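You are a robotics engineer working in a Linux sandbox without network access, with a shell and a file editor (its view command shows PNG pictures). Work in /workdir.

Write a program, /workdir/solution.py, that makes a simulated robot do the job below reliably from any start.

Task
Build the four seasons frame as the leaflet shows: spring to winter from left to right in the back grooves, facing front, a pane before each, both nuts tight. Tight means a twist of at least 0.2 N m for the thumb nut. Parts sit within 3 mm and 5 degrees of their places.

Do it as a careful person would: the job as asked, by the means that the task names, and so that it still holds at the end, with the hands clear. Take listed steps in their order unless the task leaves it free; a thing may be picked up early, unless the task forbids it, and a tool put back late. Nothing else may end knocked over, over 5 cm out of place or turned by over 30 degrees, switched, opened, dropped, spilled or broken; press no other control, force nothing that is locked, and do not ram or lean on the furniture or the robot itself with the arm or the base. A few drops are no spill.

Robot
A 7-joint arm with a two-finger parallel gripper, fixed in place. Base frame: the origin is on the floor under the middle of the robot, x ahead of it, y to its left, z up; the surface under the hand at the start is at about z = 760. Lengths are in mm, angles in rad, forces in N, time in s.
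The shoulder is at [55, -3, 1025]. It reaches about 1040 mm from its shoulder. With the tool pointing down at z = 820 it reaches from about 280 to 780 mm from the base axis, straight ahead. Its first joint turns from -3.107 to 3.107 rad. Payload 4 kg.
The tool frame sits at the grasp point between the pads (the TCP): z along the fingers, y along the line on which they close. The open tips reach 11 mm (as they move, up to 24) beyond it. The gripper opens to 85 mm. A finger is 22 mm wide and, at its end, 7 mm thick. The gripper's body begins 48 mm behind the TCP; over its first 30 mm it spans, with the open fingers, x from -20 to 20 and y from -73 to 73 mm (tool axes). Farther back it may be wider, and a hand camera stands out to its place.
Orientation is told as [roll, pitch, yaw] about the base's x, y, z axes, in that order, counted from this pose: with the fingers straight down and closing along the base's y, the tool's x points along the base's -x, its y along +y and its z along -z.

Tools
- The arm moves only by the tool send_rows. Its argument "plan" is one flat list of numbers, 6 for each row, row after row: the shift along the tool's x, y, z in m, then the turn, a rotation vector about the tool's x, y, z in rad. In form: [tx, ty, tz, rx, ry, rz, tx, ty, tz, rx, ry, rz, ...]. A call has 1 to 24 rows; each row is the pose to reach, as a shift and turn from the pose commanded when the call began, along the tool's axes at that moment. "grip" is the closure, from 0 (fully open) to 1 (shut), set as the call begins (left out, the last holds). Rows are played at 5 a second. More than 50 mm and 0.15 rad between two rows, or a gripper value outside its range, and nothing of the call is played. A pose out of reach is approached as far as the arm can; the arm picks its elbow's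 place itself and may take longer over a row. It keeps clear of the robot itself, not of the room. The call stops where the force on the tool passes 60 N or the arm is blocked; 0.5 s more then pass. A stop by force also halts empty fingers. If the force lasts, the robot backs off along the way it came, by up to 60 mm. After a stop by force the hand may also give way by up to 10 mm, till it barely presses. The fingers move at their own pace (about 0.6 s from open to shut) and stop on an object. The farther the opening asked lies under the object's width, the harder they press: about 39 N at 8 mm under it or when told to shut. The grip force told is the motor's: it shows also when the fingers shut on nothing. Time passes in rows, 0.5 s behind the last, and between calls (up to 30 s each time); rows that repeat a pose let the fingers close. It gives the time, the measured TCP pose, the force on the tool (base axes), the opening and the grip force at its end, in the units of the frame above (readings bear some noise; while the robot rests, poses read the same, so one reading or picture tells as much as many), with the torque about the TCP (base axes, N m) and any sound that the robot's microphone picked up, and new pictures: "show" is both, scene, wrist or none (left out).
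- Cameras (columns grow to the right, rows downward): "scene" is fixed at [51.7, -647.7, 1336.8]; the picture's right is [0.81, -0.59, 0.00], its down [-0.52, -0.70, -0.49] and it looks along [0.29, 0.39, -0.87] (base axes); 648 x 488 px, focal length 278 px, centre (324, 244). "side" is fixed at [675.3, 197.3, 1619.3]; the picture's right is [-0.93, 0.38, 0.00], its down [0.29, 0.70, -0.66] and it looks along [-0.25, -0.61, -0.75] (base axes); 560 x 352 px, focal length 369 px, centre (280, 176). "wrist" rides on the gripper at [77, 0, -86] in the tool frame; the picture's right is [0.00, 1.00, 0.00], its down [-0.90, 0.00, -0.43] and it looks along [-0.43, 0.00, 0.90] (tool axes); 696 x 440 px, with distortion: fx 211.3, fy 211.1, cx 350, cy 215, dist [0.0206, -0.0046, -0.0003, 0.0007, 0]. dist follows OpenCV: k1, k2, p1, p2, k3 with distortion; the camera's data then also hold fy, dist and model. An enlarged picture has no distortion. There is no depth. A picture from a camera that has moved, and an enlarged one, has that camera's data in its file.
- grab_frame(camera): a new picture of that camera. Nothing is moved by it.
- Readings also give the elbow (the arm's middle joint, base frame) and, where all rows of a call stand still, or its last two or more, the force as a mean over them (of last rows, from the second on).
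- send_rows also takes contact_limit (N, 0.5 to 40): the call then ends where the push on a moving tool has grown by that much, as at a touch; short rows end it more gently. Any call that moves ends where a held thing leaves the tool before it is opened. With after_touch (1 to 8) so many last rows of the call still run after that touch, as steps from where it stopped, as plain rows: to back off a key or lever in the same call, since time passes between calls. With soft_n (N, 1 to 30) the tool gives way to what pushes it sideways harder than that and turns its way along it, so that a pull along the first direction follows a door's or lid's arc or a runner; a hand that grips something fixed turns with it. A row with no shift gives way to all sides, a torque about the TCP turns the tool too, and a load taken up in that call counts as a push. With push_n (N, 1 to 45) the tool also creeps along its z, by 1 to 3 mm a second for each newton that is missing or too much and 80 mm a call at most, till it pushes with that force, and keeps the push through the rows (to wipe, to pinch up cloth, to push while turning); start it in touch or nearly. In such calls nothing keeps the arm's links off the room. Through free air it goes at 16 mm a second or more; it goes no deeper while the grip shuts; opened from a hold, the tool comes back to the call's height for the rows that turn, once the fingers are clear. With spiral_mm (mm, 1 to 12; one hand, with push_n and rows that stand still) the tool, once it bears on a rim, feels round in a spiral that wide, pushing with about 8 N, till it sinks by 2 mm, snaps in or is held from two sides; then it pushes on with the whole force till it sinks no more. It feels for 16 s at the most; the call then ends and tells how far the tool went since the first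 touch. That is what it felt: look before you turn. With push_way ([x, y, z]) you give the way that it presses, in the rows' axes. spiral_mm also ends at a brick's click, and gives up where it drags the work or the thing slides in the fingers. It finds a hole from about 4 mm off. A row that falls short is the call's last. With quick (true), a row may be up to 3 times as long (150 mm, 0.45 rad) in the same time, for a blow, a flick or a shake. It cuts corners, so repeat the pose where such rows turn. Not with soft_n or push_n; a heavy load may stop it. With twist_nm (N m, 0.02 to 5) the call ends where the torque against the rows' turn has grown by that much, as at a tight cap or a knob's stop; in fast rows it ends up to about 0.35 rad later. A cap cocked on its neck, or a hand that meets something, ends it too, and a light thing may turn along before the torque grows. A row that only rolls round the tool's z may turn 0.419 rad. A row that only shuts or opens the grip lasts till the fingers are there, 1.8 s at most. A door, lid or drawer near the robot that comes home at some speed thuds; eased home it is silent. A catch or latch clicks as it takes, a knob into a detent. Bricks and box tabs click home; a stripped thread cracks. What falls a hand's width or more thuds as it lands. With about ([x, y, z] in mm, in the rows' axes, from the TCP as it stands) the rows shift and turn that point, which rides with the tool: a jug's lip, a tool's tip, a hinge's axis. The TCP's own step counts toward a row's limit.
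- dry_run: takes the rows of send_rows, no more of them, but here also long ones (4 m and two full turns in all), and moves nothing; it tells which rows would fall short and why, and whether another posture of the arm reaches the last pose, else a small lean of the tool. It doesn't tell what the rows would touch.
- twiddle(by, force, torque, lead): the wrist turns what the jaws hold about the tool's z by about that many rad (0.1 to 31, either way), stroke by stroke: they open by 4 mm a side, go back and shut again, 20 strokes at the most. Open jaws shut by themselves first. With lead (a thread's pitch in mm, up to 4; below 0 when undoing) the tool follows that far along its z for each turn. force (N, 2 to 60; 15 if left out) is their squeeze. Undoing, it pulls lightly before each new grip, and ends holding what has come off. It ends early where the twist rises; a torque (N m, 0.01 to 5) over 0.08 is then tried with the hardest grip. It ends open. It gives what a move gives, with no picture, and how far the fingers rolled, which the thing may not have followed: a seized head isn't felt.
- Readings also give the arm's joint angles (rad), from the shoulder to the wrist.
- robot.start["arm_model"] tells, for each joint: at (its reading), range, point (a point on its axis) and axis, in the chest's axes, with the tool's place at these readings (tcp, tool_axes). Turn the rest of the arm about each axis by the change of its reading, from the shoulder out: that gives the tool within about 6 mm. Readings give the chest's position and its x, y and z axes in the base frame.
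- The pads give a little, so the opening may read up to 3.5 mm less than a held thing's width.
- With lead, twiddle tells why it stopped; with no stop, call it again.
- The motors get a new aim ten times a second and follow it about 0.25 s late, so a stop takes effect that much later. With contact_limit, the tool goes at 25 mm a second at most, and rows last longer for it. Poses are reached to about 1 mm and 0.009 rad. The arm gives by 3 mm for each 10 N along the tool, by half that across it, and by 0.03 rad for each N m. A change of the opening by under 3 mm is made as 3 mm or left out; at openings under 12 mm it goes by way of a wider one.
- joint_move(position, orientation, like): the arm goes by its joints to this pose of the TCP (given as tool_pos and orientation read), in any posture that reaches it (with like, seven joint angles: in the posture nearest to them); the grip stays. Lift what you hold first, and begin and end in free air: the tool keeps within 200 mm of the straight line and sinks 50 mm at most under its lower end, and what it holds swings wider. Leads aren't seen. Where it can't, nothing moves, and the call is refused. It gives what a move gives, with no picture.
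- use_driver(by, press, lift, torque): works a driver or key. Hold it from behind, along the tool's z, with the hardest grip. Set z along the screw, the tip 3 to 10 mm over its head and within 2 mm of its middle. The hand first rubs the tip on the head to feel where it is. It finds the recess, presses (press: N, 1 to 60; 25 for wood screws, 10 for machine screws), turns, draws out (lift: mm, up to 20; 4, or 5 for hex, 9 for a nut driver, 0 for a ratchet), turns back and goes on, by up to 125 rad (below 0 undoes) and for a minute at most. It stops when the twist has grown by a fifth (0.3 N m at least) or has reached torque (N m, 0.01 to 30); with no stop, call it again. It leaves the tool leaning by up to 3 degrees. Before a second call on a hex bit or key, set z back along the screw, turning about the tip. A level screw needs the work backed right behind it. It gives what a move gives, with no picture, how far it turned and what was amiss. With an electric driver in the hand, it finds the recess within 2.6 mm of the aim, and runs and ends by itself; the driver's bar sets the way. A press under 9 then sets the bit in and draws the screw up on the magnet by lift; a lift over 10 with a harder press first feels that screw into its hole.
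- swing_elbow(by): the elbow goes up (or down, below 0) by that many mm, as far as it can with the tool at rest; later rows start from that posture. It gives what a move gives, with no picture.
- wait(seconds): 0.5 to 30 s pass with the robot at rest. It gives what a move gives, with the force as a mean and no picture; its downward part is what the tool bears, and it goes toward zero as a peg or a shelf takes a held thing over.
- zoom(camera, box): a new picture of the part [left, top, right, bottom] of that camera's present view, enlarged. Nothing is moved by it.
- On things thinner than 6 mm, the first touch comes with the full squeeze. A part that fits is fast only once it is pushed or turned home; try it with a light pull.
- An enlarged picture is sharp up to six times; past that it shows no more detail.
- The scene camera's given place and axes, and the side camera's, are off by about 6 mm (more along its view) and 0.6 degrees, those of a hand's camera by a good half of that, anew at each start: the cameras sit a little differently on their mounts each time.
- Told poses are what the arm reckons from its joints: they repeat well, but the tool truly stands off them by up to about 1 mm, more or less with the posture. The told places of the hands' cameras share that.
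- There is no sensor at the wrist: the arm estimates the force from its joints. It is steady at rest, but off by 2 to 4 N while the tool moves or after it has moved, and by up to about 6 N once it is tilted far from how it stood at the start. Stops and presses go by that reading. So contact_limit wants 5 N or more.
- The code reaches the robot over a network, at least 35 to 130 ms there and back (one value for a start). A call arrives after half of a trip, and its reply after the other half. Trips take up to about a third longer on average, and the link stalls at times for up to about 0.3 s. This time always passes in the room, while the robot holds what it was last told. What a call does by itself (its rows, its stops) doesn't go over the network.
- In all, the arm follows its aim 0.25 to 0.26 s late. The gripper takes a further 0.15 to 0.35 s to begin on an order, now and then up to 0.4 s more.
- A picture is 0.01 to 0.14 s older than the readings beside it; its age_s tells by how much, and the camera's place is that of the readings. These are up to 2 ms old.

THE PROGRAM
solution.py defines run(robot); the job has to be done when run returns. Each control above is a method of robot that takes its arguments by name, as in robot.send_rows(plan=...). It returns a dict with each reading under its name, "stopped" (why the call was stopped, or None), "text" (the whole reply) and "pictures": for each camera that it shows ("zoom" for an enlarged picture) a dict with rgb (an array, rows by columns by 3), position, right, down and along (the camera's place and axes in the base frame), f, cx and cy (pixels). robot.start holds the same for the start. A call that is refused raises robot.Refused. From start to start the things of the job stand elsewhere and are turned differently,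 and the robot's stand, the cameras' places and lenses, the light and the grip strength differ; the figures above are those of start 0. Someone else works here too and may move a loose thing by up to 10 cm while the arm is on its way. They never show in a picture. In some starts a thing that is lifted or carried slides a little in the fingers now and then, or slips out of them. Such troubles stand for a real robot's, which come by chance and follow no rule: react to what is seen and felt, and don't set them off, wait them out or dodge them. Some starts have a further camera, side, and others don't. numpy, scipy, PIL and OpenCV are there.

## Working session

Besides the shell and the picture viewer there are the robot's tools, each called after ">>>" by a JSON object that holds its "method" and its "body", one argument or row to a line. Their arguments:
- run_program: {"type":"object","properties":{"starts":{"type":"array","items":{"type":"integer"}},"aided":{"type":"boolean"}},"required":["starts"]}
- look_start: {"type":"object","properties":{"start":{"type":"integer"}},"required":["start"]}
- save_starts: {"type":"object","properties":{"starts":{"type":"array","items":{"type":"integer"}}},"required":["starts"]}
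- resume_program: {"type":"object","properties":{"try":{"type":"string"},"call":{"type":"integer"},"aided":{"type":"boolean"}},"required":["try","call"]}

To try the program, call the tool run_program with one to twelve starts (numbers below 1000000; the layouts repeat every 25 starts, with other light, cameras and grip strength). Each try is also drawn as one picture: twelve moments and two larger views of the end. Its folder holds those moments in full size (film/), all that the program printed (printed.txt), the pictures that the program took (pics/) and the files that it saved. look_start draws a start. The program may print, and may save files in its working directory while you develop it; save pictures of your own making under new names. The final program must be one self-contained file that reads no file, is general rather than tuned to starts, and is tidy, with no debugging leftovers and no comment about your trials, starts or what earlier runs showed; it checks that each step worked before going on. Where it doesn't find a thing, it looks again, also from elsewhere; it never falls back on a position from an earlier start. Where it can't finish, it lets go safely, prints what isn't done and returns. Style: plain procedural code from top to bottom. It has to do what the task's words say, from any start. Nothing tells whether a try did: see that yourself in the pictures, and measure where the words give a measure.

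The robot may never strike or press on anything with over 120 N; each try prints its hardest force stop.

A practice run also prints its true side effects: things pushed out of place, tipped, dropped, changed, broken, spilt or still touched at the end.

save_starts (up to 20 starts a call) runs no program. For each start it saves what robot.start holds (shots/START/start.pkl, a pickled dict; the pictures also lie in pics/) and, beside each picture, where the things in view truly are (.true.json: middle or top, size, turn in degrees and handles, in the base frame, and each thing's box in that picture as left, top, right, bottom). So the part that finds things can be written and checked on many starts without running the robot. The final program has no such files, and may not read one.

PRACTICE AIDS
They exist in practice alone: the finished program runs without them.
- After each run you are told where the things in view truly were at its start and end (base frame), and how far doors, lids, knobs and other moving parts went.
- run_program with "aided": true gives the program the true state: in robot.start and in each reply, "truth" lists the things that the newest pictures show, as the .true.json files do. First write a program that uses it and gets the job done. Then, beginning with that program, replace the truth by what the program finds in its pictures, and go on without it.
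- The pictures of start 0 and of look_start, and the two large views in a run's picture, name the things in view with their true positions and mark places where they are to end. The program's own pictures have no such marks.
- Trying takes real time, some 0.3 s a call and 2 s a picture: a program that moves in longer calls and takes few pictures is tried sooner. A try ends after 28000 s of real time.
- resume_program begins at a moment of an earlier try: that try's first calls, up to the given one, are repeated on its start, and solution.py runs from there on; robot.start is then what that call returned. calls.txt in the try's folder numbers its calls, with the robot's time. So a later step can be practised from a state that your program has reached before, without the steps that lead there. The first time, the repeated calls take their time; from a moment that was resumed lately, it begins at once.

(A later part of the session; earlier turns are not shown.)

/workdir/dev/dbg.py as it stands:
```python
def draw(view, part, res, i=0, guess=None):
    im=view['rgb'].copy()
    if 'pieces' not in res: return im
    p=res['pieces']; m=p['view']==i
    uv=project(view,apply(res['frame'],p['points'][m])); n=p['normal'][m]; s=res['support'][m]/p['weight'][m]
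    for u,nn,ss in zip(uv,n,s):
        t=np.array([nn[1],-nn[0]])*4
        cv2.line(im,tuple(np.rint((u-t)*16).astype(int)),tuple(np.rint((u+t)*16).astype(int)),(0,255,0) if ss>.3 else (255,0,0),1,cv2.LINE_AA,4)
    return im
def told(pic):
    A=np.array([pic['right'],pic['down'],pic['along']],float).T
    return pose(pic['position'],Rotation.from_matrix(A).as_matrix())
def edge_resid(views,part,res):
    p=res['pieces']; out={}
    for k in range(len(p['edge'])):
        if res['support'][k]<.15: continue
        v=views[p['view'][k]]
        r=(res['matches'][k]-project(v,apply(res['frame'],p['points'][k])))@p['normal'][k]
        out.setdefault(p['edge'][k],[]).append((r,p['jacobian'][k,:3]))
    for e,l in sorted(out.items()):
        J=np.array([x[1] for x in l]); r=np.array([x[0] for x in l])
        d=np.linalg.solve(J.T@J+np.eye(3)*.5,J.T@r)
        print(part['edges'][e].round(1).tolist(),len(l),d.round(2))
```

```bash
cd /workdir && wc -l dev/p*.py dev/hook.py dev/dbg.py && cat dev/p0_head.py dev/p1_vision.py
```

```text
   42 dev/p0_head.py
  330 dev/p1_vision.py
  133 dev/p2_motion.py
  128 dev/p3_find.py
  125 dev/p4_job.py
   24 dev/hook.py
   23 dev/dbg.py
  805 total
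"""Builds the four seasons frame: posts, pictures, panes, top rail and thumb nuts.

Lengths are in mm and angles in rad. Poses are 4 x 4 matrices in the robot's base frame.
"""
import cv2
import numpy as np
from numpy.linalg import inv
from scipy.ndimage import gaussian_filter1d, grey_dilation
from scipy.optimize import least_squares
from scipy.spatial.transform import Rotation

# The kit's measures. Heights on the frame count from the top face of its base.
TABLE_Z = 760.0
BASE_HEIGHT = 20.0
BASE_HALF_WIDTH = 33.9
PITCH = 63.4
MORTISES = (-PITCH, 0.0, PITCH)
BAYS = (-1.5 * PITCH, -0.5 * PITCH, 0.5 * PITCH, 1.5 * PITCH)
GROOVE_Y = 4.8
POST_TOP = 88.0
POST_LENGTH = 102.0
TENON = 14.0
STUD_X = 128.7
STUD_TOP = 108.0
PLATE_WIDTH, PLATE_HEIGHT = 56.0, 86.0
RAIL_LENGTH, RAIL_WIDTH, RAIL_HEIGHT = 280.0, 28.0, 10.0
NUT_RADIUS, NUT_HEIGHT = 12.6, 13.0
THREAD_PITCH = 1.0
BOARD_HEIGHT = 8.0
SEASONS = ("spring", "summer", "autumn", "winter")

# The robot.
TOOL_DOWN = np.diag([-1.0, 1.0, -1.0])
WRIST_TO_TCP = 310.0
EASY_REACH = 716.0
ROLL_LIMIT = 2.95


class Setback(Exception):
    """A step did not work out as planned."""


# ---------------------------------------------------------------- geometry

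def rot(vector):
    return Rotation.from_rotvec(vector).as_matrix()


def rot_z(angle):
    return rot([0.0, 0.0, angle])


def pose(position=(0, 0, 0), axes=np.eye(3)):
    """A 4 x 4 pose from a position and a matrix whose columns are the axes."""
    matrix = np.eye(4)
    matrix[:3, :3] = axes
    matrix[:3, 3] = position
    return matrix


def shifted(frame, step):
    """The frame after a shift and a turn (six numbers) along its own axes."""
    return frame @ pose(step[:3], rot(step[3:]))


def apply(frame, points):
    return np.asarray(points, float) @ frame[:3, :3].T + frame[:3, 3]


def difference(start, end):
    """The shift and turn, along the axes of start, that lead to end."""
    step = inv(start) @ end
    return np.r_[step[:3, 3], Rotation.from_matrix(step[:3, :3]).as_rotvec()]


def heading(frame):
    return np.arctan2(frame[1, 0], frame[0, 0])


def lean(frame):
    return np.arccos(np.clip(frame[2, 2], -1, 1))


def upright(frame):
    return pose(frame[:3, 3], rot_z(heading(frame)))


# ---------------------------------------------------------------- part models
# A model holds the edges that show in pictures and the boxes that hide things.

def outline(corners):
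    return [(corners[i - 1], corners[i]) for i in range(len(corners))]


def rectangle(x0, x1, y0, y1, z):
    return outline([(x0, y0, z), (x1, y0, z), (x1, y1, z), (x0, y1, z)])


def circle(x, y, z, radius, sides=16):
    angles = np.arange(sides) * 2 * np.pi / sides
    return outline([(x + radius * np.cos(a), y + radius * np.sin(a), z) for a in angles])


def uprights(xs, ys, z0, z1):
    return [((x, y, z0), (x, y, z1)) for x in xs for y in ys]


def box_edges(x0, x1, y0, y1, z0, z1):
    return (rectangle(x0, x1, y0, y1, z0) + rectangle(x0, x1, y0, y1, z1)
            + uprights((x0, x1), (y0, y1), z0, z1))


def model(edges, boxes):
    return {"edges": np.array(edges, float).reshape(-1, 2, 3),
            "boxes": [(np.eye(4), np.array(b, float).reshape(3, 2)) for b in boxes]}


def placed_boxes(part, frame):
    return [(frame @ own, np.array(limits)) for own, limits in part["boxes"]]


def combined(*placed):
    """One model from several (model, pose) pairs."""
    return {"edges": np.concatenate([apply(f, m["edges"]) for m, f in placed]),
            "boxes": [b for m, f in placed for b in placed_boxes(m, f)]}


def ribs(core, tip, z0, z1):
    """Edges and boxes of the three ribs that form the two grooves on a post's side."""
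    edges = uprights([tip], (-12, 12), z0, z1) + uprights([tip], (-6.9, -2.7, 2.7, 6.9), z0, z1 - 4)
    boxes = []
    for y0, y1, top0, top1 in ((-12, -6.9, -12, -8.4), (-2.7, 2.7, -1.2, 1.2), (6.9, 12, 8.4, 12)):
        edges += [((tip, y0, z0), (tip, y1, z0)), ((tip, top0, z1), (tip, top1, z1))]
        boxes.append((min(core, tip), max(core, tip), y0, y1, z0, z1 - 1))
    return edges, boxes


def post_model():
    """Origin: the middle of the tenon's end; z up the post."""
    edges = rectangle(-3, 3, -8, 8, 0) + uprights((-3, 3), (-8, 8), 0, TENON)
    boxes = [(-3, 3, -8, 8, 0, TENON), (-3, 3, -12, 12, TENON, POST_LENGTH)]
    for side in (-1, 1):
        more_edges, more_boxes = ribs(3 * side, 7 * side, TENON, POST_LENGTH)
        edges += more_edges + [((-7, 12 * side, z), (7, 12 * side, z)) for z in (TENON, POST_LENGTH)]
        boxes += more_boxes
    return model(edges, boxes)


def base_model():
    """Origin: the middle of the top face; x to the right and y to the back."""
    edges = rectangle(-144.9, 144.9, -BASE_HALF_WIDTH, BASE_HALF_WIDTH, 0)
    boxes = [(-145, 145, -BASE_HALF_WIDTH, BASE_HALF_WIDTH, -20, 0)]
    for x in MORTISES:
        edges += rectangle(x - 3.4, x + 3.4, -8.4, 8.4, 0)
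    for side in (-1, 1):
        tip, core, back = (side * (2 * PITCH + d) for d in (-7, -3, 9))
        more_edges, more_boxes = ribs(core, tip, 0, POST_TOP)
        edges += more_edges + uprights([back], (-12, 12), 0, POST_TOP)
        for z in (0, POST_TOP):
            edges += [((tip, y, z), (back, y, z)) for y in (-12, 12)] + [((back, -12, z), (back, 12, z))]
        stud = side * STUD_X
        boxes += more_boxes + [(min(core, back), max(core, back), -12, 12, 0, POST_TOP),
                               (stud - 3.5, stud + 3.5, -3.5, 3.5, POST_TOP, STUD_TOP)]
    return model(edges, boxes)


def plate_model():
    """A picture or a pane. Origin: the middle of its lower edge; a picture faces along -y."""
    size = (-PLATE_WIDTH / 2, PLATE_WIDTH / 2, -1.5, 1.5, 0, PLATE_HEIGHT)
    return model(box_edges(*size), [size])


def rail_model():
    """Origin: the middle of its underside."""
    size = (-RAIL_LENGTH / 2, RAIL_LENGTH / 2, -RAIL_WIDTH / 2, RAIL_WIDTH / 2, 0, RAIL_HEIGHT)
    holes = [e for x in (-STUD_X, STUD_X) for e in circle(x, 0, RAIL_HEIGHT, 4.0, 12)]
    return model(box_edges(*size) + holes, [size])


def nut_model():
    """Origin: the middle of its top face."""
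    return model(circle(0, 0, 0, NUT_RADIUS + 0.1, 24) + circle(0, 0, 0, 3.7, 12), [])


def post_board_model():
    """Origin: the middle of its top face."""
    sockets = [(-63, -47, y - 13, y + 13, 0, 16) for y in (-30, 38, 106)]
    return model(rectangle(-100, 100, -150, 150, 0), sockets)


def plate_board_model():
    """Origin: the middle of its top face."""
    holders = [(x - 33.7, x + 33.7, y - 7, y + 7, 0, 16) for x in (-48, 48) for y in (-100, -34, 32, 98)]
    return model(rectangle(-100, 100, -140, 140, 0) + [e for h in holders for e in rectangle(*h[:4], 16)],
                 holders)


BASE, POST, PLATE, RAIL, NUT = base_model(), post_model(), plate_model(), rail_model(), nut_model()
BOARDS = {"post board": post_board_model(), "plate board": plate_board_model()}


def kit_parts():
    """The parts that come on the two boards, each with its place on its board."""
    def part(name, shape, board, place):
        return {"name": name, "model": shape, "board": board, "place": place, "state": "stored"}

    parts = [part("post", POST, "post board", pose((-55, y, 2))) for y in (106, 38, -30)]
    for name, x in (("picture", 48), ("pane", -48)):
        parts += [part(name, PLATE, "plate board", pose((x, y, 0))) for y in (98, 32, -34, -100)]
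    return parts + [part("rail", RAIL, "post board", pose((55, 0, 8), rot_z(np.pi / 2)))]


def hand_boxes(tool, width):
    """Boxes that hold the fingers and the gripper's body at this opening."""
    half = width / 2
    tip = fingertip(width) + 1.5
    boxes = [(-40, 40, -75, 75, -120, -52)]
    for inner, outer, depth, z0, z1 in ((0.3, 9, 12.5, tip - 41, tip), (3, 17, 12.5, tip - 41, tip - 8),
                                        (3, 30, 16, -60, tip - 30), (3, 65, 21, -60, tip - 44)):
        boxes += [(-depth, depth, half + inner, half + outer, z0, z1),
                  (-depth, depth, -half - outer, -half - inner, z0, z1)]
    return placed_boxes(model([], boxes), tool)


def fingertip(width):
    """How far the fingertips reach beyond the TCP at this opening."""
    return float(np.interp(width, (0, 15, 30, 45, 60, 72, 85), (24.3, 24.2, 23.4, 21.7, 19, 15.8, 11)))


# ---------------------------------------------------------------- fitting models to pictures

def make_view(picture, frame, boxes=()):
    """A picture ready for measuring; frame is its camera's pose (right, down, along)."""
    level = np.log(picture["rgb"].astype(np.float32) + 12)
    features = np.dstack([level.mean(2), 2 * (level[..., 0] - level[..., 1]),
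                          2 * (level[..., 1] - level[..., 2])])
    return {"rgb": picture["rgb"], "features": features, "frame": frame, "f": picture["f"],
            "centre": np.array([picture["cx"], picture["cy"]]) - 0.5, "boxes": list(boxes)}


def project(view, points):
    local = apply(inv(view["frame"]), points)
    return view["f"] * local[..., :2] / np.maximum(local[..., 2:], 1.0) + view["centre"]


def in_sight(view, points, boxes, margin=3):
    """Which points lie inside the picture with no box between them and the camera."""
    pixels = project(view, points)
    size = np.array(view["rgb"].shape[1::-1])
    seen = np.all((pixels > margin) & (pixels < size - 1 - margin), axis=-1)
    seen &= apply(inv(view["frame"]), points)[..., 2] > 20
    for frame, limits in list(boxes) + view["boxes"]:
        back = inv(frame)
        eye = apply(back, view["frame"][:3, 3])
        ray = apply(back, points) - eye + 1e-9
        near, far = (limits[:, 0] + 0.15 - eye) / ray, (limits[:, 1] - 0.15 - eye) / ray
        enter, leave = np.minimum(near, far).max(-1), np.maximum(near, far).min(-1)
        seen &= ~((enter < leave) & (enter < 1) & (leave > 0))
    return seen


def sample(image, pixels):
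    """The image's values at an array of pixel positions."""
    flat = pixels.reshape(-1, 2).astype(np.float32)
    padded = np.resize(flat, (-(-len(flat) // 1024), 1024, 2))
    values = cv2.remap(image, padded[..., 0], padded[..., 1], cv2.INTER_LINEAR,
                       borderMode=cv2.BORDER_REPLICATE)
    return values.reshape(-1, *image.shape[2:])[:len(flat)].reshape(*pixels.shape[:-1], *image.shape[2:])


def edge_pieces(view, part, frame, others, reach):
    """Cuts the visible edges into pieces and reads the picture's contrast across each."""
    edges = part["edges"]
    ends = project(view, apply(frame, edges))
    counts = np.clip(np.ceil(np.linalg.norm(ends[:, 1] - ends[:, 0], axis=1) / 22), 1, 24).astype(int)
    owner = np.repeat(np.arange(len(edges)), counts)
    middle = np.concatenate([(np.arange(n) + 0.5) / n for n in counts])
    shares = middle[:, None] + np.linspace(-0.4, 0.4, 7) / counts[owner, None]
    points = edges[owner, :1] + shares[..., None] * (edges[owner, 1:] - edges[owner, :1])
    world = apply(frame, points)
    pixels = project(view, world)
    along = pixels[:, -1] - pixels[:, 0]
    length = np.linalg.norm(along, axis=1)
    keep = in_sight(view, world[:, ::3], placed_boxes(part, frame) + list(others)).all(1) & (length > 2)
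    if not keep.any():
        return None
    points, pixels, along, length = points[keep, 3], pixels[keep], along[keep], length[keep]
    normal = np.c_[-along[:, 1], along[:, 0]] / length[:, None]
    offsets = np.arange(-reach, reach + 1)
    strips = sample(view["features"], pixels[:, :, None] + offsets[:, None] * normal[:, None, None])
    slope = gaussian_filter1d(strips.mean(1), 1.0, axis=1, order=1)
    moves = [project(view, apply(shifted(frame, step), points)) for step in np.eye(6) * 1e-3]
    jacobian = np.stack([((m - pixels[:, 3]) * normal).sum(1) * 1e3 for m in moves], axis=1)
    scale = view["f"] / apply(inv(view["frame"]) @ frame, points)[:, 2]
    return {"points": points, "pixels": pixels[:, 3], "normal": normal, "jacobian": jacobian,
            "contrast": np.linalg.norm(slope, axis=2), "scale": scale, "edge": owner[keep],
            "weight": np.clip(length / 12, 0.3, 1.0)}


def gather_pieces(views, part, frame, others, reach):
    found = [(i, edge_pieces(view, part, frame, others, reach)) for i, view in enumerate(views)]
    found = [dict(p, view=np.full(len(p["edge"]), i)) for i, p in found if p is not None]
    if not found:
        return None
    pieces = {key: np.concatenate([p[key] for p in found]) for key in found[0]}
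    contrast = pieces["contrast"]
    left, right = np.roll(contrast, 1, axis=1), np.roll(contrast, -1, axis=1)
    peak = (contrast >= left) & (contrast > right)
    peak[:, [0, -1]] = False
    excess = np.maximum(contrast - 1.5 * np.median(contrast, axis=1, keepdims=True), 0)
    pieces["strength"] = peak * excess / (excess + 0.03) * pieces["weight"][:, None]
    pieces["offset"] = (np.arange(-reach, reach + 1)
                        + peak * 0.5 * (right - left) / np.maximum(2 * contrast - left - right, 1e-6))
    return pieces


def settle(pieces, step, prior, spread, widths):
    """Pulls a pose step onto the nearest edges, within ever narrower bands (pixels)."""
    rows = np.arange(len(pieces["edge"]))
    jacobian = pieces["jacobian"]
    noise = np.maximum(0.5, 0.15 * pieces["scale"])
    for width in widths:
        band = np.maximum(width, 1.6 * noise)
        miss = pieces["offset"] - (jacobian @ step)[:, None]
        support = pieces["strength"] * np.exp(-0.5 * (miss / band[:, None]) ** 2)
        best = support.argmax(1)
        support, offset = support[rows, best], pieces["offset"][rows, best]
        weight = support / band ** 2
        information = jacobian.T @ (weight[:, None] * jacobian) + np.diag(spread ** -2.0)
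        step = np.linalg.solve(information, jacobian.T @ (weight * offset) + prior / spread ** 2)
    return step, support, offset, information


def fit(views, part, guess, spread, others=()):
    """The part's pose that matches the pictures best.

    spread tells how far the guess may be off along and about the part's axes.
    The result's quality is the share of the visible edges that the pictures show.
    """
    spread = np.maximum(np.array(spread, float), 1e-5)
    nothing = {"frame": guess, "quality": 0.0, "count": 0}
    pieces = gather_pieces(views, part, guess, others, 4)
    if pieces is None:
        return nothing
    travel = np.linalg.norm(pieces["jacobian"] * spread, axis=1)
    reach = int(np.clip(3 * np.percentile(travel, 90) + 6, 8, 150))
    pieces = gather_pieces(views, part, guess, others, reach)
    blur = max(1.0, np.median(travel) / 7)
    landscape = grey_dilation(pieces["strength"], structure=np.zeros((1, 2 * int(blur) + 1)))
    landscape = gaussian_filter1d(landscape, blur, axis=1)
    trials = np.random.default_rng(0).normal(size=(6000, 6)) * 1.2
    trials[0] = 0
    columns = np.clip(np.rint((trials * spread) @ pieces["jacobian"].T).astype(int) + reach, 0, 2 * reach)
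    scores = landscape[np.arange(len(landscape)), columns].sum(1)
    best_score, best_step = -np.inf, None
    for index in np.r_[0, np.argsort(-scores)[:24]]:
        step, support, _, _ = settle(pieces, trials[index] * spread, np.zeros(6), spread,
                                     blur * np.array([2, 1.5, 1, 0.7, 0.4, 0, 0]))
        score = support.sum() - 0.01 * len(support) * np.sum((step / spread) ** 2) / 2
        if score > best_score:
            best_score, best_step = score, step
    frame = shifted(guess, best_step)
    for _ in range(2):
        pieces = gather_pieces(views, part, frame, others, 10)
        if pieces is None:
            return nothing
        step, support, offset, information = settle(pieces, np.zeros(6), difference(frame, guess),
                                                    spread, (2, 1.5, 1, 0))
        frame = shifted(frame, step)
    return {"frame": frame, "quality": support.sum() / pieces["weight"].sum(), "count": len(support),
            "doubt": np.sqrt(np.diag(inv(information))), "support": support, "pieces": pieces,
            "matches": pieces["pixels"] + offset[:, None] * pieces["normal"]}
```

```bash
cd /workdir && cat dev/p2_motion.py dev/p3_find.py dev/p4_job.py dev/hook.py dev/dbg.py dev/build.sh
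```

```text
# ---------------------------------------------------------------- moving and looking
# "job" is one dict that holds the robot, its latest readings and all that has been found.

def note(job, reply):
    """Keeps the readings of a reply."""
    axes = Rotation.from_euler("xyz", reply["orientation"]).as_matrix() @ TOOL_DOWN
    job.update(tool=pose(reply["tool_pos"], axes), width=reply["width"], joints=reply["joint angles"],
               force=np.array(reply.get("mean force", reply["ft_force"])))
    return reply


def closure(width):
    """The grip value that opens the fingers to this width."""
    return float(np.clip(1 - width / 85.0, 0, 1))


def tool_pose(position, azimuth, pitch=0.0):
    """Fingers down, camera on the side of the azimuth; pitch swings the fingers to that side."""
    return pose(position, rot_z(azimuth + np.pi) @ TOOL_DOWN @ rot([0, pitch, 0]))


def raised(frame, height):
    return pose((0, 0, height)) @ frame


def wrap(angle):
    return (angle + np.pi) % (2 * np.pi) - np.pi


def bearing(frame):
    return np.arctan2(frame[1, 3], frame[0, 3])


def reachable(job, tool):
    return np.linalg.norm(apply(tool, (0, 0, -WRIST_TO_TCP)) - job["shoulder"]) <= EASY_REACH


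def follow(job, poses, stride=40.0, **options):
    """Moves the tool along straight lines through the poses. Tells whether it got through."""
    path, start = [], job["aim"]
    for end in poses:
        step = difference(start, end)
        count = max(1, int(np.ceil(max(np.linalg.norm(step[:3]) / stride, np.linalg.norm(step[3:]) / 0.13))))
        path += [shifted(start, step * (k + 1) / count) for k in range(count)]
        start = end
    for first in range(0, len(path), 24):
        rows = [difference(job["aim"], p) * (1e-3, 1e-3, 1e-3, 1, 1, 1) for p in path[first:first + 24]]
        reply = note(job, job["robot"].send_rows(plan=np.ravel(rows).tolist(), **options))
        job["aim"] = path[first:first + 24][-1]
        if reply["stopped"]:
            job["aim"] = job["tool"]
            return False
    return True


def glide(job, poses, stride=40.0, **options):
    """A move through free air, which ends at rest."""
    if not follow(job, list(poses) + [poses[-1]], stride, **options):
        raise Setback("the arm was stopped on its way")
    miss = difference(job["aim"], job["tool"])
    job["aim"] = shifted(job["aim"], 0.3 * miss)
    if np.linalg.norm(miss[:3]) > 6:
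        raise Setback("the arm did not reach its pose")


def travel(job, goal, height, **options):
    """Up to a safe height, across, and down to the goal; the wrist turns the way its joint allows."""
    start = job["aim"]
    over_start = raised(start, max(0, height - start[2, 3]))
    over_goal = raised(goal, max(0, height - goal[2, 3]))
    turn = wrap(heading(goal) - heading(start))
    roll = job["joints"][6] + turn - wrap(bearing(goal) - bearing(start))
    if abs(roll) > ROLL_LIMIT + 0.2:
        turn -= 2 * np.pi * np.sign(roll)
    way = [over_start]
    if abs(turn) > 2:
        way.append(pose((over_start[:3, 3] + over_goal[:3, 3]) / 2, rot_z(turn / 2) @ start[:3, :3]))
    glide(job, way + [over_goal, goal], **options)


def align(job, goal, point):
    """Brings a point that rides with the tool over the place that it has at the goal pose."""
    glide(job, [goal], 15)
    for _ in range(2):
        miss = apply(job["tool"], point) - apply(goal, point)
        if np.linalg.norm(miss[:2]) < 0.6:
            break
        job["aim"] = pose(miss) @ goal
        follow(job, [goal, goal])


def set_opening(job, width):
    """Opens or shuts the fingers where they are, and tells the opening that results."""
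    note(job, job["robot"].send_rows(plan=[0.0] * 6, grip=closure(width)))
    return job["width"]


def picture_frame(picture):
    axes = np.array([picture["right"], picture["down"], picture["along"]], float).T
    return pose(picture["position"], Rotation.from_matrix(axes).as_matrix())


def look(job, points=None, margin=12):
    """A view from the hand's camera, enlarged as far as it still shows these points."""
    lens = job["lens"]
    size = np.array(lens["rgb"].shape[1::-1], float)
    centre, half = size / 2, size / 2
    if points is not None:
        eye = {"frame": job["tool"] @ job["mount"] @ job["correction"], "f": lens["f"],
               "centre": np.array([lens["cx"], lens["cy"]])}
        pixels = np.clip(project(eye, points), 0, size)
        low, high = pixels.min(0) - margin, pixels.max(0) + margin
        half = size / 2 * np.clip(np.max((high - low) / size), 1 / 6, 1)
        centre = np.clip((low + high) / 2, half, size - half)
    box = np.r_[centre - half, centre + half].tolist()
    picture = job["robot"].zoom(camera="wrist", box=box)["pictures"]["zoom"]
    return make_view(picture, picture_frame(picture) @ job["correction"], hand_boxes(job["tool"], job["width"]))


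def corners(part, frame):
    return apply(frame, part["edges"].reshape(-1, 3))


def camera_pose(job, eye, azimuth, pitch=0.0):
    """The tool pose that puts the hand's camera at eye, or nearer to the robot if that is too far."""
    tool = tool_pose(eye, azimuth, pitch)
    tool[:3, 3] -= tool[:3, :3] @ job["mount"][:3, 3]
    inward = job["shoulder"][:2] - tool[:2, 3]
    while not reachable(job, tool):
        tool[:2, 3] += 5 * inward / np.linalg.norm(inward)
    return tool


# ---------------------------------------------------------------- finding the things

def top_view(view, height, cell, half_size):
    """The view's features redrawn on a level plane below its camera, and that map's corner."""
    corner = view["frame"][:2, 3] - half_size
    steps = np.arange(0, 2 * half_size, cell)
    points = np.stack(np.broadcast_arrays(corner[0] + steps, corner[1] + steps[:, None], height), axis=-1)
    seen = in_sight(view, points, [])
    return sample(view["features"], project(view, points)), seen, corner


def rectangles(view, height, length, width, tint, cell=3.0, half_size=660.0, count=4):
    """The likeliest poses of a level rectangle of this size, judged by the contrast along its sides.

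    tint weighs brightness, redness and yellowness so that the rectangle stands out from its ground.
    """
    chart, seen, corner = top_view(view, height, cell, half_size)
    seen = cv2.erode(seen.astype(np.uint8), np.ones((7, 7), np.uint8))
    chart = cv2.GaussianBlur(chart @ np.array(tint, np.float32), (0, 0), 1.2)
    slope_y, slope_x = (np.gradient(chart, axis=a) * seen for a in (0, 1))
    size = len(chart)
    spans = (int(round(length / cell / 2)), int(round(width / cell / 2)))
    candidates = []
    for angle in np.radians(np.arange(0, 180, 2)):
        warp = cv2.getRotationMatrix2D((size / 2, size / 2), np.degrees(angle), 1)
        cos, sin = float(np.cos(angle)), float(np.sin(angle))
        score = 0
        for axis, slope in enumerate((cos * slope_x + sin * slope_y, cos * slope_y - sin * slope_x)):
            window = (1, spans[1]) if axis == 0 else (spans[0], 1)
            side = cv2.blur(cv2.warpAffine(slope / (np.abs(slope) + 0.04), warp, (size, size)), window)
            for sign in (-1, 1):
                for along in (-spans[1 - axis] // 2, spans[1 - axis] // 2):
                    score = score + sign * np.roll(side, (sign * spans[axis], along), (1 - axis, axis))
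        peaks = (score == cv2.dilate(score, np.ones((15, 15), np.uint8))) & (score > max(2.0, 0.7 * score.max()))
        for row, column in np.argwhere(peaks):
            spot = corner + cell * cv2.invertAffineTransform(warp) @ (column, row, 1)
            candidates.append((score[row, column], pose((*spot, height), rot_z(angle))))
    chosen = []
    for _, frame in sorted(candidates, key=lambda c: -c[0]):
        if len(chosen) < count and all(np.linalg.norm(frame[:2, 3] - f[:2, 3]) > width / 2 for f in chosen):
            chosen.append(frame)
    return chosen


def turned_round(frame):
    return frame @ pose(axes=rot_z(np.pi))


def assembly(job, name):
    """The model of the base or of a board with the parts that are on it now."""
    if name == "base":
        return combined((BASE, np.eye(4)),
                        *[(p["model"], p["seat"]) for p in job["parts"] if p["state"] == "built"])
    return combined((BOARDS[name], np.eye(4)),
                    *[(p["model"], p["place"]) for p in job["parts"]
                      if p["board"] == name and p["state"] == "stored"])


def survey_pose(direction, radius=450.0, height=420.0):
    """A high pose from which the hand's camera looks straight down."""
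    return tool_pose((radius * np.cos(direction), radius * np.sin(direction), TABLE_Z + height), direction, 0.44)


def find_assembly(job, name, view):
    """The pose of the base or of a board in a survey view, or None."""
    shape = assembly(job, name)
    height = job["table"] + (BASE_HEIGHT if name == "base" else BOARD_HEIGHT)
    length, width = 2 * shape["edges"][:4, 0, :2].max(0)
    best = {"quality": 0.0}
    for guess in rectangles(view, height, length, width, (0, -0.5, -0.5) if name == "base" else (-1, 0, 0)):
        close = look(job, corners(shape, guess))
        for frame in (guess, turned_round(guess)):
            found = fit([close], shape, frame, (6, 6, 3, 0.004, 0.004, 0.025))
            if found["count"] > 30 and found["quality"] > best["quality"]:
                best = found
        if best["quality"] > 0.4:
            return upright(best["frame"])
    return None


def survey(job, names):
    """Finds the named assemblies from above, looking from further places for those not seen."""
    missing = list(names)
    for direction, radius in ((-0.75, 450), (-0.35, 480), (-1.15, 480), (-0.75, 350), (0.05, 450), (-1.5, 450)):
        travel(job, survey_pose(direction, radius), job["table"] + 260, grip=0.0)
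        view = look(job)
        for name in list(missing):
            frame = find_assembly(job, name, view)
            if frame is not None:
                job[name] = frame
                missing.remove(name)
        if not missing:
            return
    raise Setback("the %s was not found" % " and the ".join(missing))


def calibrate(job):
    """Views the base from several sides, and works out its pose and how the hand's camera truly sits."""
    base = job["base"]
    sightings = []
    for spot, turn, pitch in (((0, 0, 230), 1.57, 0.0), ((0, 0, 175), 3.0, 0.0), ((0, -60, 190), 1.57, -0.35),
                              ((-70, 0, 160), 0.0, 0.0), ((40, 0, 175), -0.9, 0.0), ((-30, 0, 260), 0.0, 0.3),
                              ((60, 0, 170), 0.0, -0.3)):
        azimuth = job["azimuth"] + turn
        glide(job, [tool_pose(apply(base, spot), azimuth, pitch)])
        view = look(job, corners(BASE, base))
        found = fit([view], BASE, base, (5, 5, 3, 0.008, 0.008, 0.015))
        if found["quality"] > 0.35:
            sightings.append((view, found))
    if len(sightings) < 5:
        raise Setback("the base was not seen well enough")

    def misses(x):
        parts = [x / (3, 3, 3, 0.006, 0.006, 0.006, 10, 10, 0.5, 0.001, 0.001, 0.1)]
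        for view, found in sightings:
            pieces = found["pieces"]
            seen = project(dict(view, frame=shifted(view["frame"], x[:6])), apply(shifted(level, x[6:]), pieces["points"]))
            miss = ((seen - found["matches"]) * pieces["normal"]).sum(1) / pieces["scale"]
            parts.append(miss * np.sqrt(found["support"]) / 0.5)
        return np.concatenate(parts)

    level = pose((*base[:2, 3], job["table"] + BASE_HEIGHT), base[:3, :3])
    x = least_squares(misses, np.zeros(12), loss="soft_l1", x_scale="jac").x
    job["correction"] = shifted(job["correction"], x[:6])
    job["base"] = upright(shifted(level, x[6:]))
    return [view for view, _ in sightings]


# ---------------------------------------------------------------- handling the parts

def grasp_pose(job, point, azimuth, lift):
    """The most upright grasp, at a point, that can also be raised by lift."""
    for pitch in np.radians(sorted(range(-30, 31, 2), key=abs)):
        tool = tool_pose(point, azimuth, pitch)
        if reachable(job, raised(tool, lift)):
            return tool
    return min((tool_pose(point, azimuth, p) for p in (-0.52, 0.52)),
               key=lambda t: np.linalg.norm(apply(t, (0, 0, -WRIST_TO_TCP)) - job["shoulder"]))


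def pulled_in(job, tool):
    """The pose, moved toward the robot as far as is needed to reach it."""
    tool = tool.copy()
    inward = job["shoulder"][:2] - tool[:2, 3]
    while not reachable(job, tool):
        tool[:2, 3] += 2 * inward / np.linalg.norm(inward)
    return tool


def sight_stored(job, part):
    """Looks at a part on its board from close by and tells its pose."""
    name = part["board"]
    frame = job[name] @ part["place"]
    top = corners(part["model"], frame)[:, 2].max()
    eye = apply(frame, (50, -45, 0))
    eye[2] = top + 165
    travel(job, camera_pose(job, eye, heading(frame)), job["table"] + 165, grip=closure(50))
    shape = assembly(job, name)
    view = look(job, corners(part["model"], frame), 30)
    board = fit([view], shape, job[name], (3, 3, 2, 0.002, 0.002, 0.012))
    others = placed_boxes(shape, board["frame"])
    found = fit([view], part["model"], board["frame"] @ part["place"], (0.7, 0.5, 0.4, 0.015, 0.004, 0.01), others)
    return found["frame"]


def take_post(job, part):
    frame = sight_stored(job, part)
    grasp = grasp_pose(job, apply(frame, (0, 0, POST_LENGTH - 12)), heading(frame), 20)
    glide(job, [pulled_in(job, raised(grasp, 62)), raised(grasp, 30)], grip=closure(46))
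    if not follow(job, [grasp, grasp], 15):
        raise Setback("blocked")
    held = inv(job["tool"]) @ frame
    width = set_opening(job, 0)
    follow(job, [raised(job["aim"], 22)], 8)
    glide(job, [pulled_in(job, raised(job["aim"], 120))])
    return held


def enter_corner_first(job, held, mouth, corner, play, tilt, press):
    """Dips a leading corner into an opening, slides it against the opening's corner and sets the part upright."""
    corner, tilt = np.array(corner, float), np.array(tilt)
    side = np.sign(corner)

    def tool_for(outward, depth, share):
        axes = rot(share * tilt)
        spot = corner + side * outward - (0, 0, depth)
        return mouth @ pose(spot - axes @ corner, axes) @ inv(held)

    def depth():
        return -apply(inv(mouth) @ job["tool"] @ held, corner)[2]

    align(job, tool_for(play - 1.8, -3, 1), apply(held, corner))
    trace(job, 'aligned', inv(mouth) @ job["tool"] @ held @ pose(corner))
    follow(job, [tool_for(play - 1.8, press, 1)], 2)
    trace(job, 'dipped', inv(mouth) @ job["tool"] @ held @ pose(corner))
    follow(job, [tool_for(play + 2.2, press, 1)], 1)
    trace(job, 'slid', inv(mouth) @ job["tool"] @ held @ pose(corner))
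    follow(job, [tool_for(play + 1, press + 1, 0.5), tool_for(0, press + 2, 0.2), tool_for(0, press + 3, 0)], 4)
    trace(job, 'upright', inv(mouth) @ job["tool"] @ held @ pose(corner))
    return depth()


def build_post(job, part, x):
    held = take_post(job, part)
    seat = pose((x, 0, -TENON))
    hover = job["base"] @ pose((x, 0, 20)) @ inv(held)
    travel(job, hover, hover[2, 3] + 105)
    view = look(job, np.r_[corners(POST, job["tool"] @ held), apply(job["base"], [(x + 75, -34, 0), (x + 75, 34, 0)])], 5)
    found = fit([view], POST, job["tool"] @ held, (3, 0.7, 3, 0.008, 0.03, 0.01))
    print('held change', difference(held, inv(job["tool"]) @ found["frame"]).round(3))
    held = inv(job["tool"]) @ found["frame"]
    base = fit([view], assembly(job, "base"), job["base"], (1, 1, 0.5, 0.001, 0.001, 0.002), placed_boxes(POST, found["frame"]))
    print('base change', difference(job["base"], base["frame"]).round(3))
    mouth = base["frame"] @ pose((x, 0, 0))
    depth = enter_corner_first(job, held, mouth, (3, -8, 0), 0.35, (0.09, 0.21, 0), 2.3)
    follow(job, [raised(job["aim"], -14)], 2, contact_limit=12)
    trace(job, 'home', inv(mouth) @ job["tool"] @ held)
    set_opening(job, 44)
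    glide(job, [raised(job["tool"], 60)])
    part.update(state="built", seat=seat)
    view = look(job, corners(POST, job["base"] @ seat))
    found = fit([view], POST, job["base"] @ seat, (2, 2, 2, 0.02, 0.02, 0.02), placed_boxes(BASE, job["base"]))
    print('seated', difference(job["base"] @ seat, found["frame"]).round(3))


def begin(robot):
    start = robot.start
    job = {"robot": robot, "parts": kit_parts(), "table": TABLE_Z, "correction": np.eye(4),
           "lens": start["pictures"]["wrist"]}
    note(job, start)
    job["aim"] = job["tool"]
    job["mount"] = inv(job["tool"]) @ picture_frame(job["lens"])
    job["shoulder"] = np.add(start["arm_model"]["point"][1], start["chest position"])
    first = survey_pose(-0.75)
    angles = Rotation.from_matrix(first[:3, :3] @ TOOL_DOWN).as_euler("xyz")
    note(job, robot.joint_move(position=first[:3, 3].tolist(), orientation=angles.tolist(),
                               like=[-0.75, -0.1, 0, 1.6, 0, 1.2, 0]))
    job["aim"] = first
    return job


def run(robot):
    job = begin(robot)
    survey(job, ("base", "post board", "plate board"))
    if np.dot(job["base"][:2, 1], job["base"][:2, 3]) < 0:
        job["base"] = turned_round(job["base"])
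    job["azimuth"] = heading(job["base"])
    calibrate(job)
    print('calib', difference(np.eye(4), job["correction"]).round(4), job["base"][:3, 3], np.degrees(heading(job["base"])))
    for part, x in zip(job["parts"][:3], MORTISES):
        build_post(job, part, x)


# ---- development hooks
import pickle, sys, time
np.set_printoptions(suppress=True, linewidth=200)
_fit = fit; _n = [0]; _LOG = []
def fit(views, part, guess, spread, others=()):
    r = _fit(views, part, guess, spread, others)
    _n[0] += 1
    who = sys._getframe(1).f_code.co_name
    print('  fit%03d %s q=%.2f n=%d' % (_n[0], who, r['quality'], r['count']), r['frame'][:3, 3].round(1), 'yaw %.1f lean %.1f' % (np.degrees(heading(r['frame'])), np.degrees(lean(r['frame']))), 'd', (difference(guess, r['frame'])*[1,1,1,57.3,57.3,57.3]).round(1))
    for i, v in enumerate(views):
        cv2.imwrite('fit%03d_%d.jpg' % (_n[0], i), draw(v, part, r, i)[..., ::-1], [cv2.IMWRITE_JPEG_QUALITY, 85])
    pickle.dump(dict(views=[dict({k: x for k, x in v.items() if k not in ('features', 'rgb')}, png=cv2.imencode('.png', v['rgb'])[1]) for v in views], part=part, guess=guess, spread=spread, others=others, frame=r['frame']), open('fit%03d.pkl' % _n[0], 'wb'))
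    return r
_note = note
def note(job, reply):
    job['reply'] = reply
    for line in reply['text'].split('\n'):
        if not line.startswith(('time', 'tool_pos', 'orient', 'ft_f', 'mean f', 'wrist_t', 'width', 'grasp_f', 'joint', 'elbow', 'chest')):
            print('  [%.0f s] %s' % (reply['time'], line[:110]))
    return _note(job, reply)
def trace(job, tag, frame=None):
    print('  %s t=%.0f' % (tag, job['reply']['time']), '' if frame is None else (difference(np.eye(4), frame)*[1,1,1,57.3,57.3,57.3]).round(1), 'F', job['force'], 'w', job['width'])
def draw(view, part, res, i=0, guess=None):
    im=view['rgb'].copy()
    if 'pieces' not in res: return im
    p=res['pieces']; m=p['view']==i
    uv=project(view,apply(res['frame'],p['points'][m])); n=p['normal'][m]; s=res['support'][m]/p['weight'][m]
    for u,nn,ss in zip(uv,n,s):
        t=np.array([nn[1],-nn[0]])*4
        cv2.line(im,tuple(np.rint((u-t)*16).astype(int)),tuple(np.rint((u+t)*16).astype(int)),(0,255,0) if ss>.3 else (255,0,0),1,cv2.LINE_AA,4)
    return im
def told(pic):
    A=np.array([pic['right'],pic['down'],pic['along']],float).T
    return pose(pic['position'],Rotation.from_matrix(A).as_matrix())
def edge_resid(views,part,res):
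    p=res['pieces']; out={}
    for k in range(len(p['edge'])):
        if res['support'][k]<.15: continue
        v=views[p['view'][k]]
        r=(res['matches'][k]-project(v,apply(res['frame'],p['points'][k])))@p['normal'][k]
        out.setdefault(p['edge'][k],[]).append((r,p['jacobian'][k,:3]))
    for e,l in sorted(out.items()):
        J=np.array([x[1] for x in l]); r=np.array([x[0] for x in l])
        d=np.linalg.solve(J.T@J+np.eye(3)*.5,J.T@r)
        print(part['edges'][e].round(1).tolist(),len(l),d.round(2))
#!/bin/bash
cd /workdir
cat dev/p0_head.py dev/p1_vision.py dev/p2_motion.py dev/p3_find.py dev/p4_job.py > solution.py
if [ "$1" != final ]; then cat dev/dbg.py dev/hook.py $1 >> solution.py; fi
python3 -c "import ast;ast.parse(open('/workdir/solution.py').read())"
```

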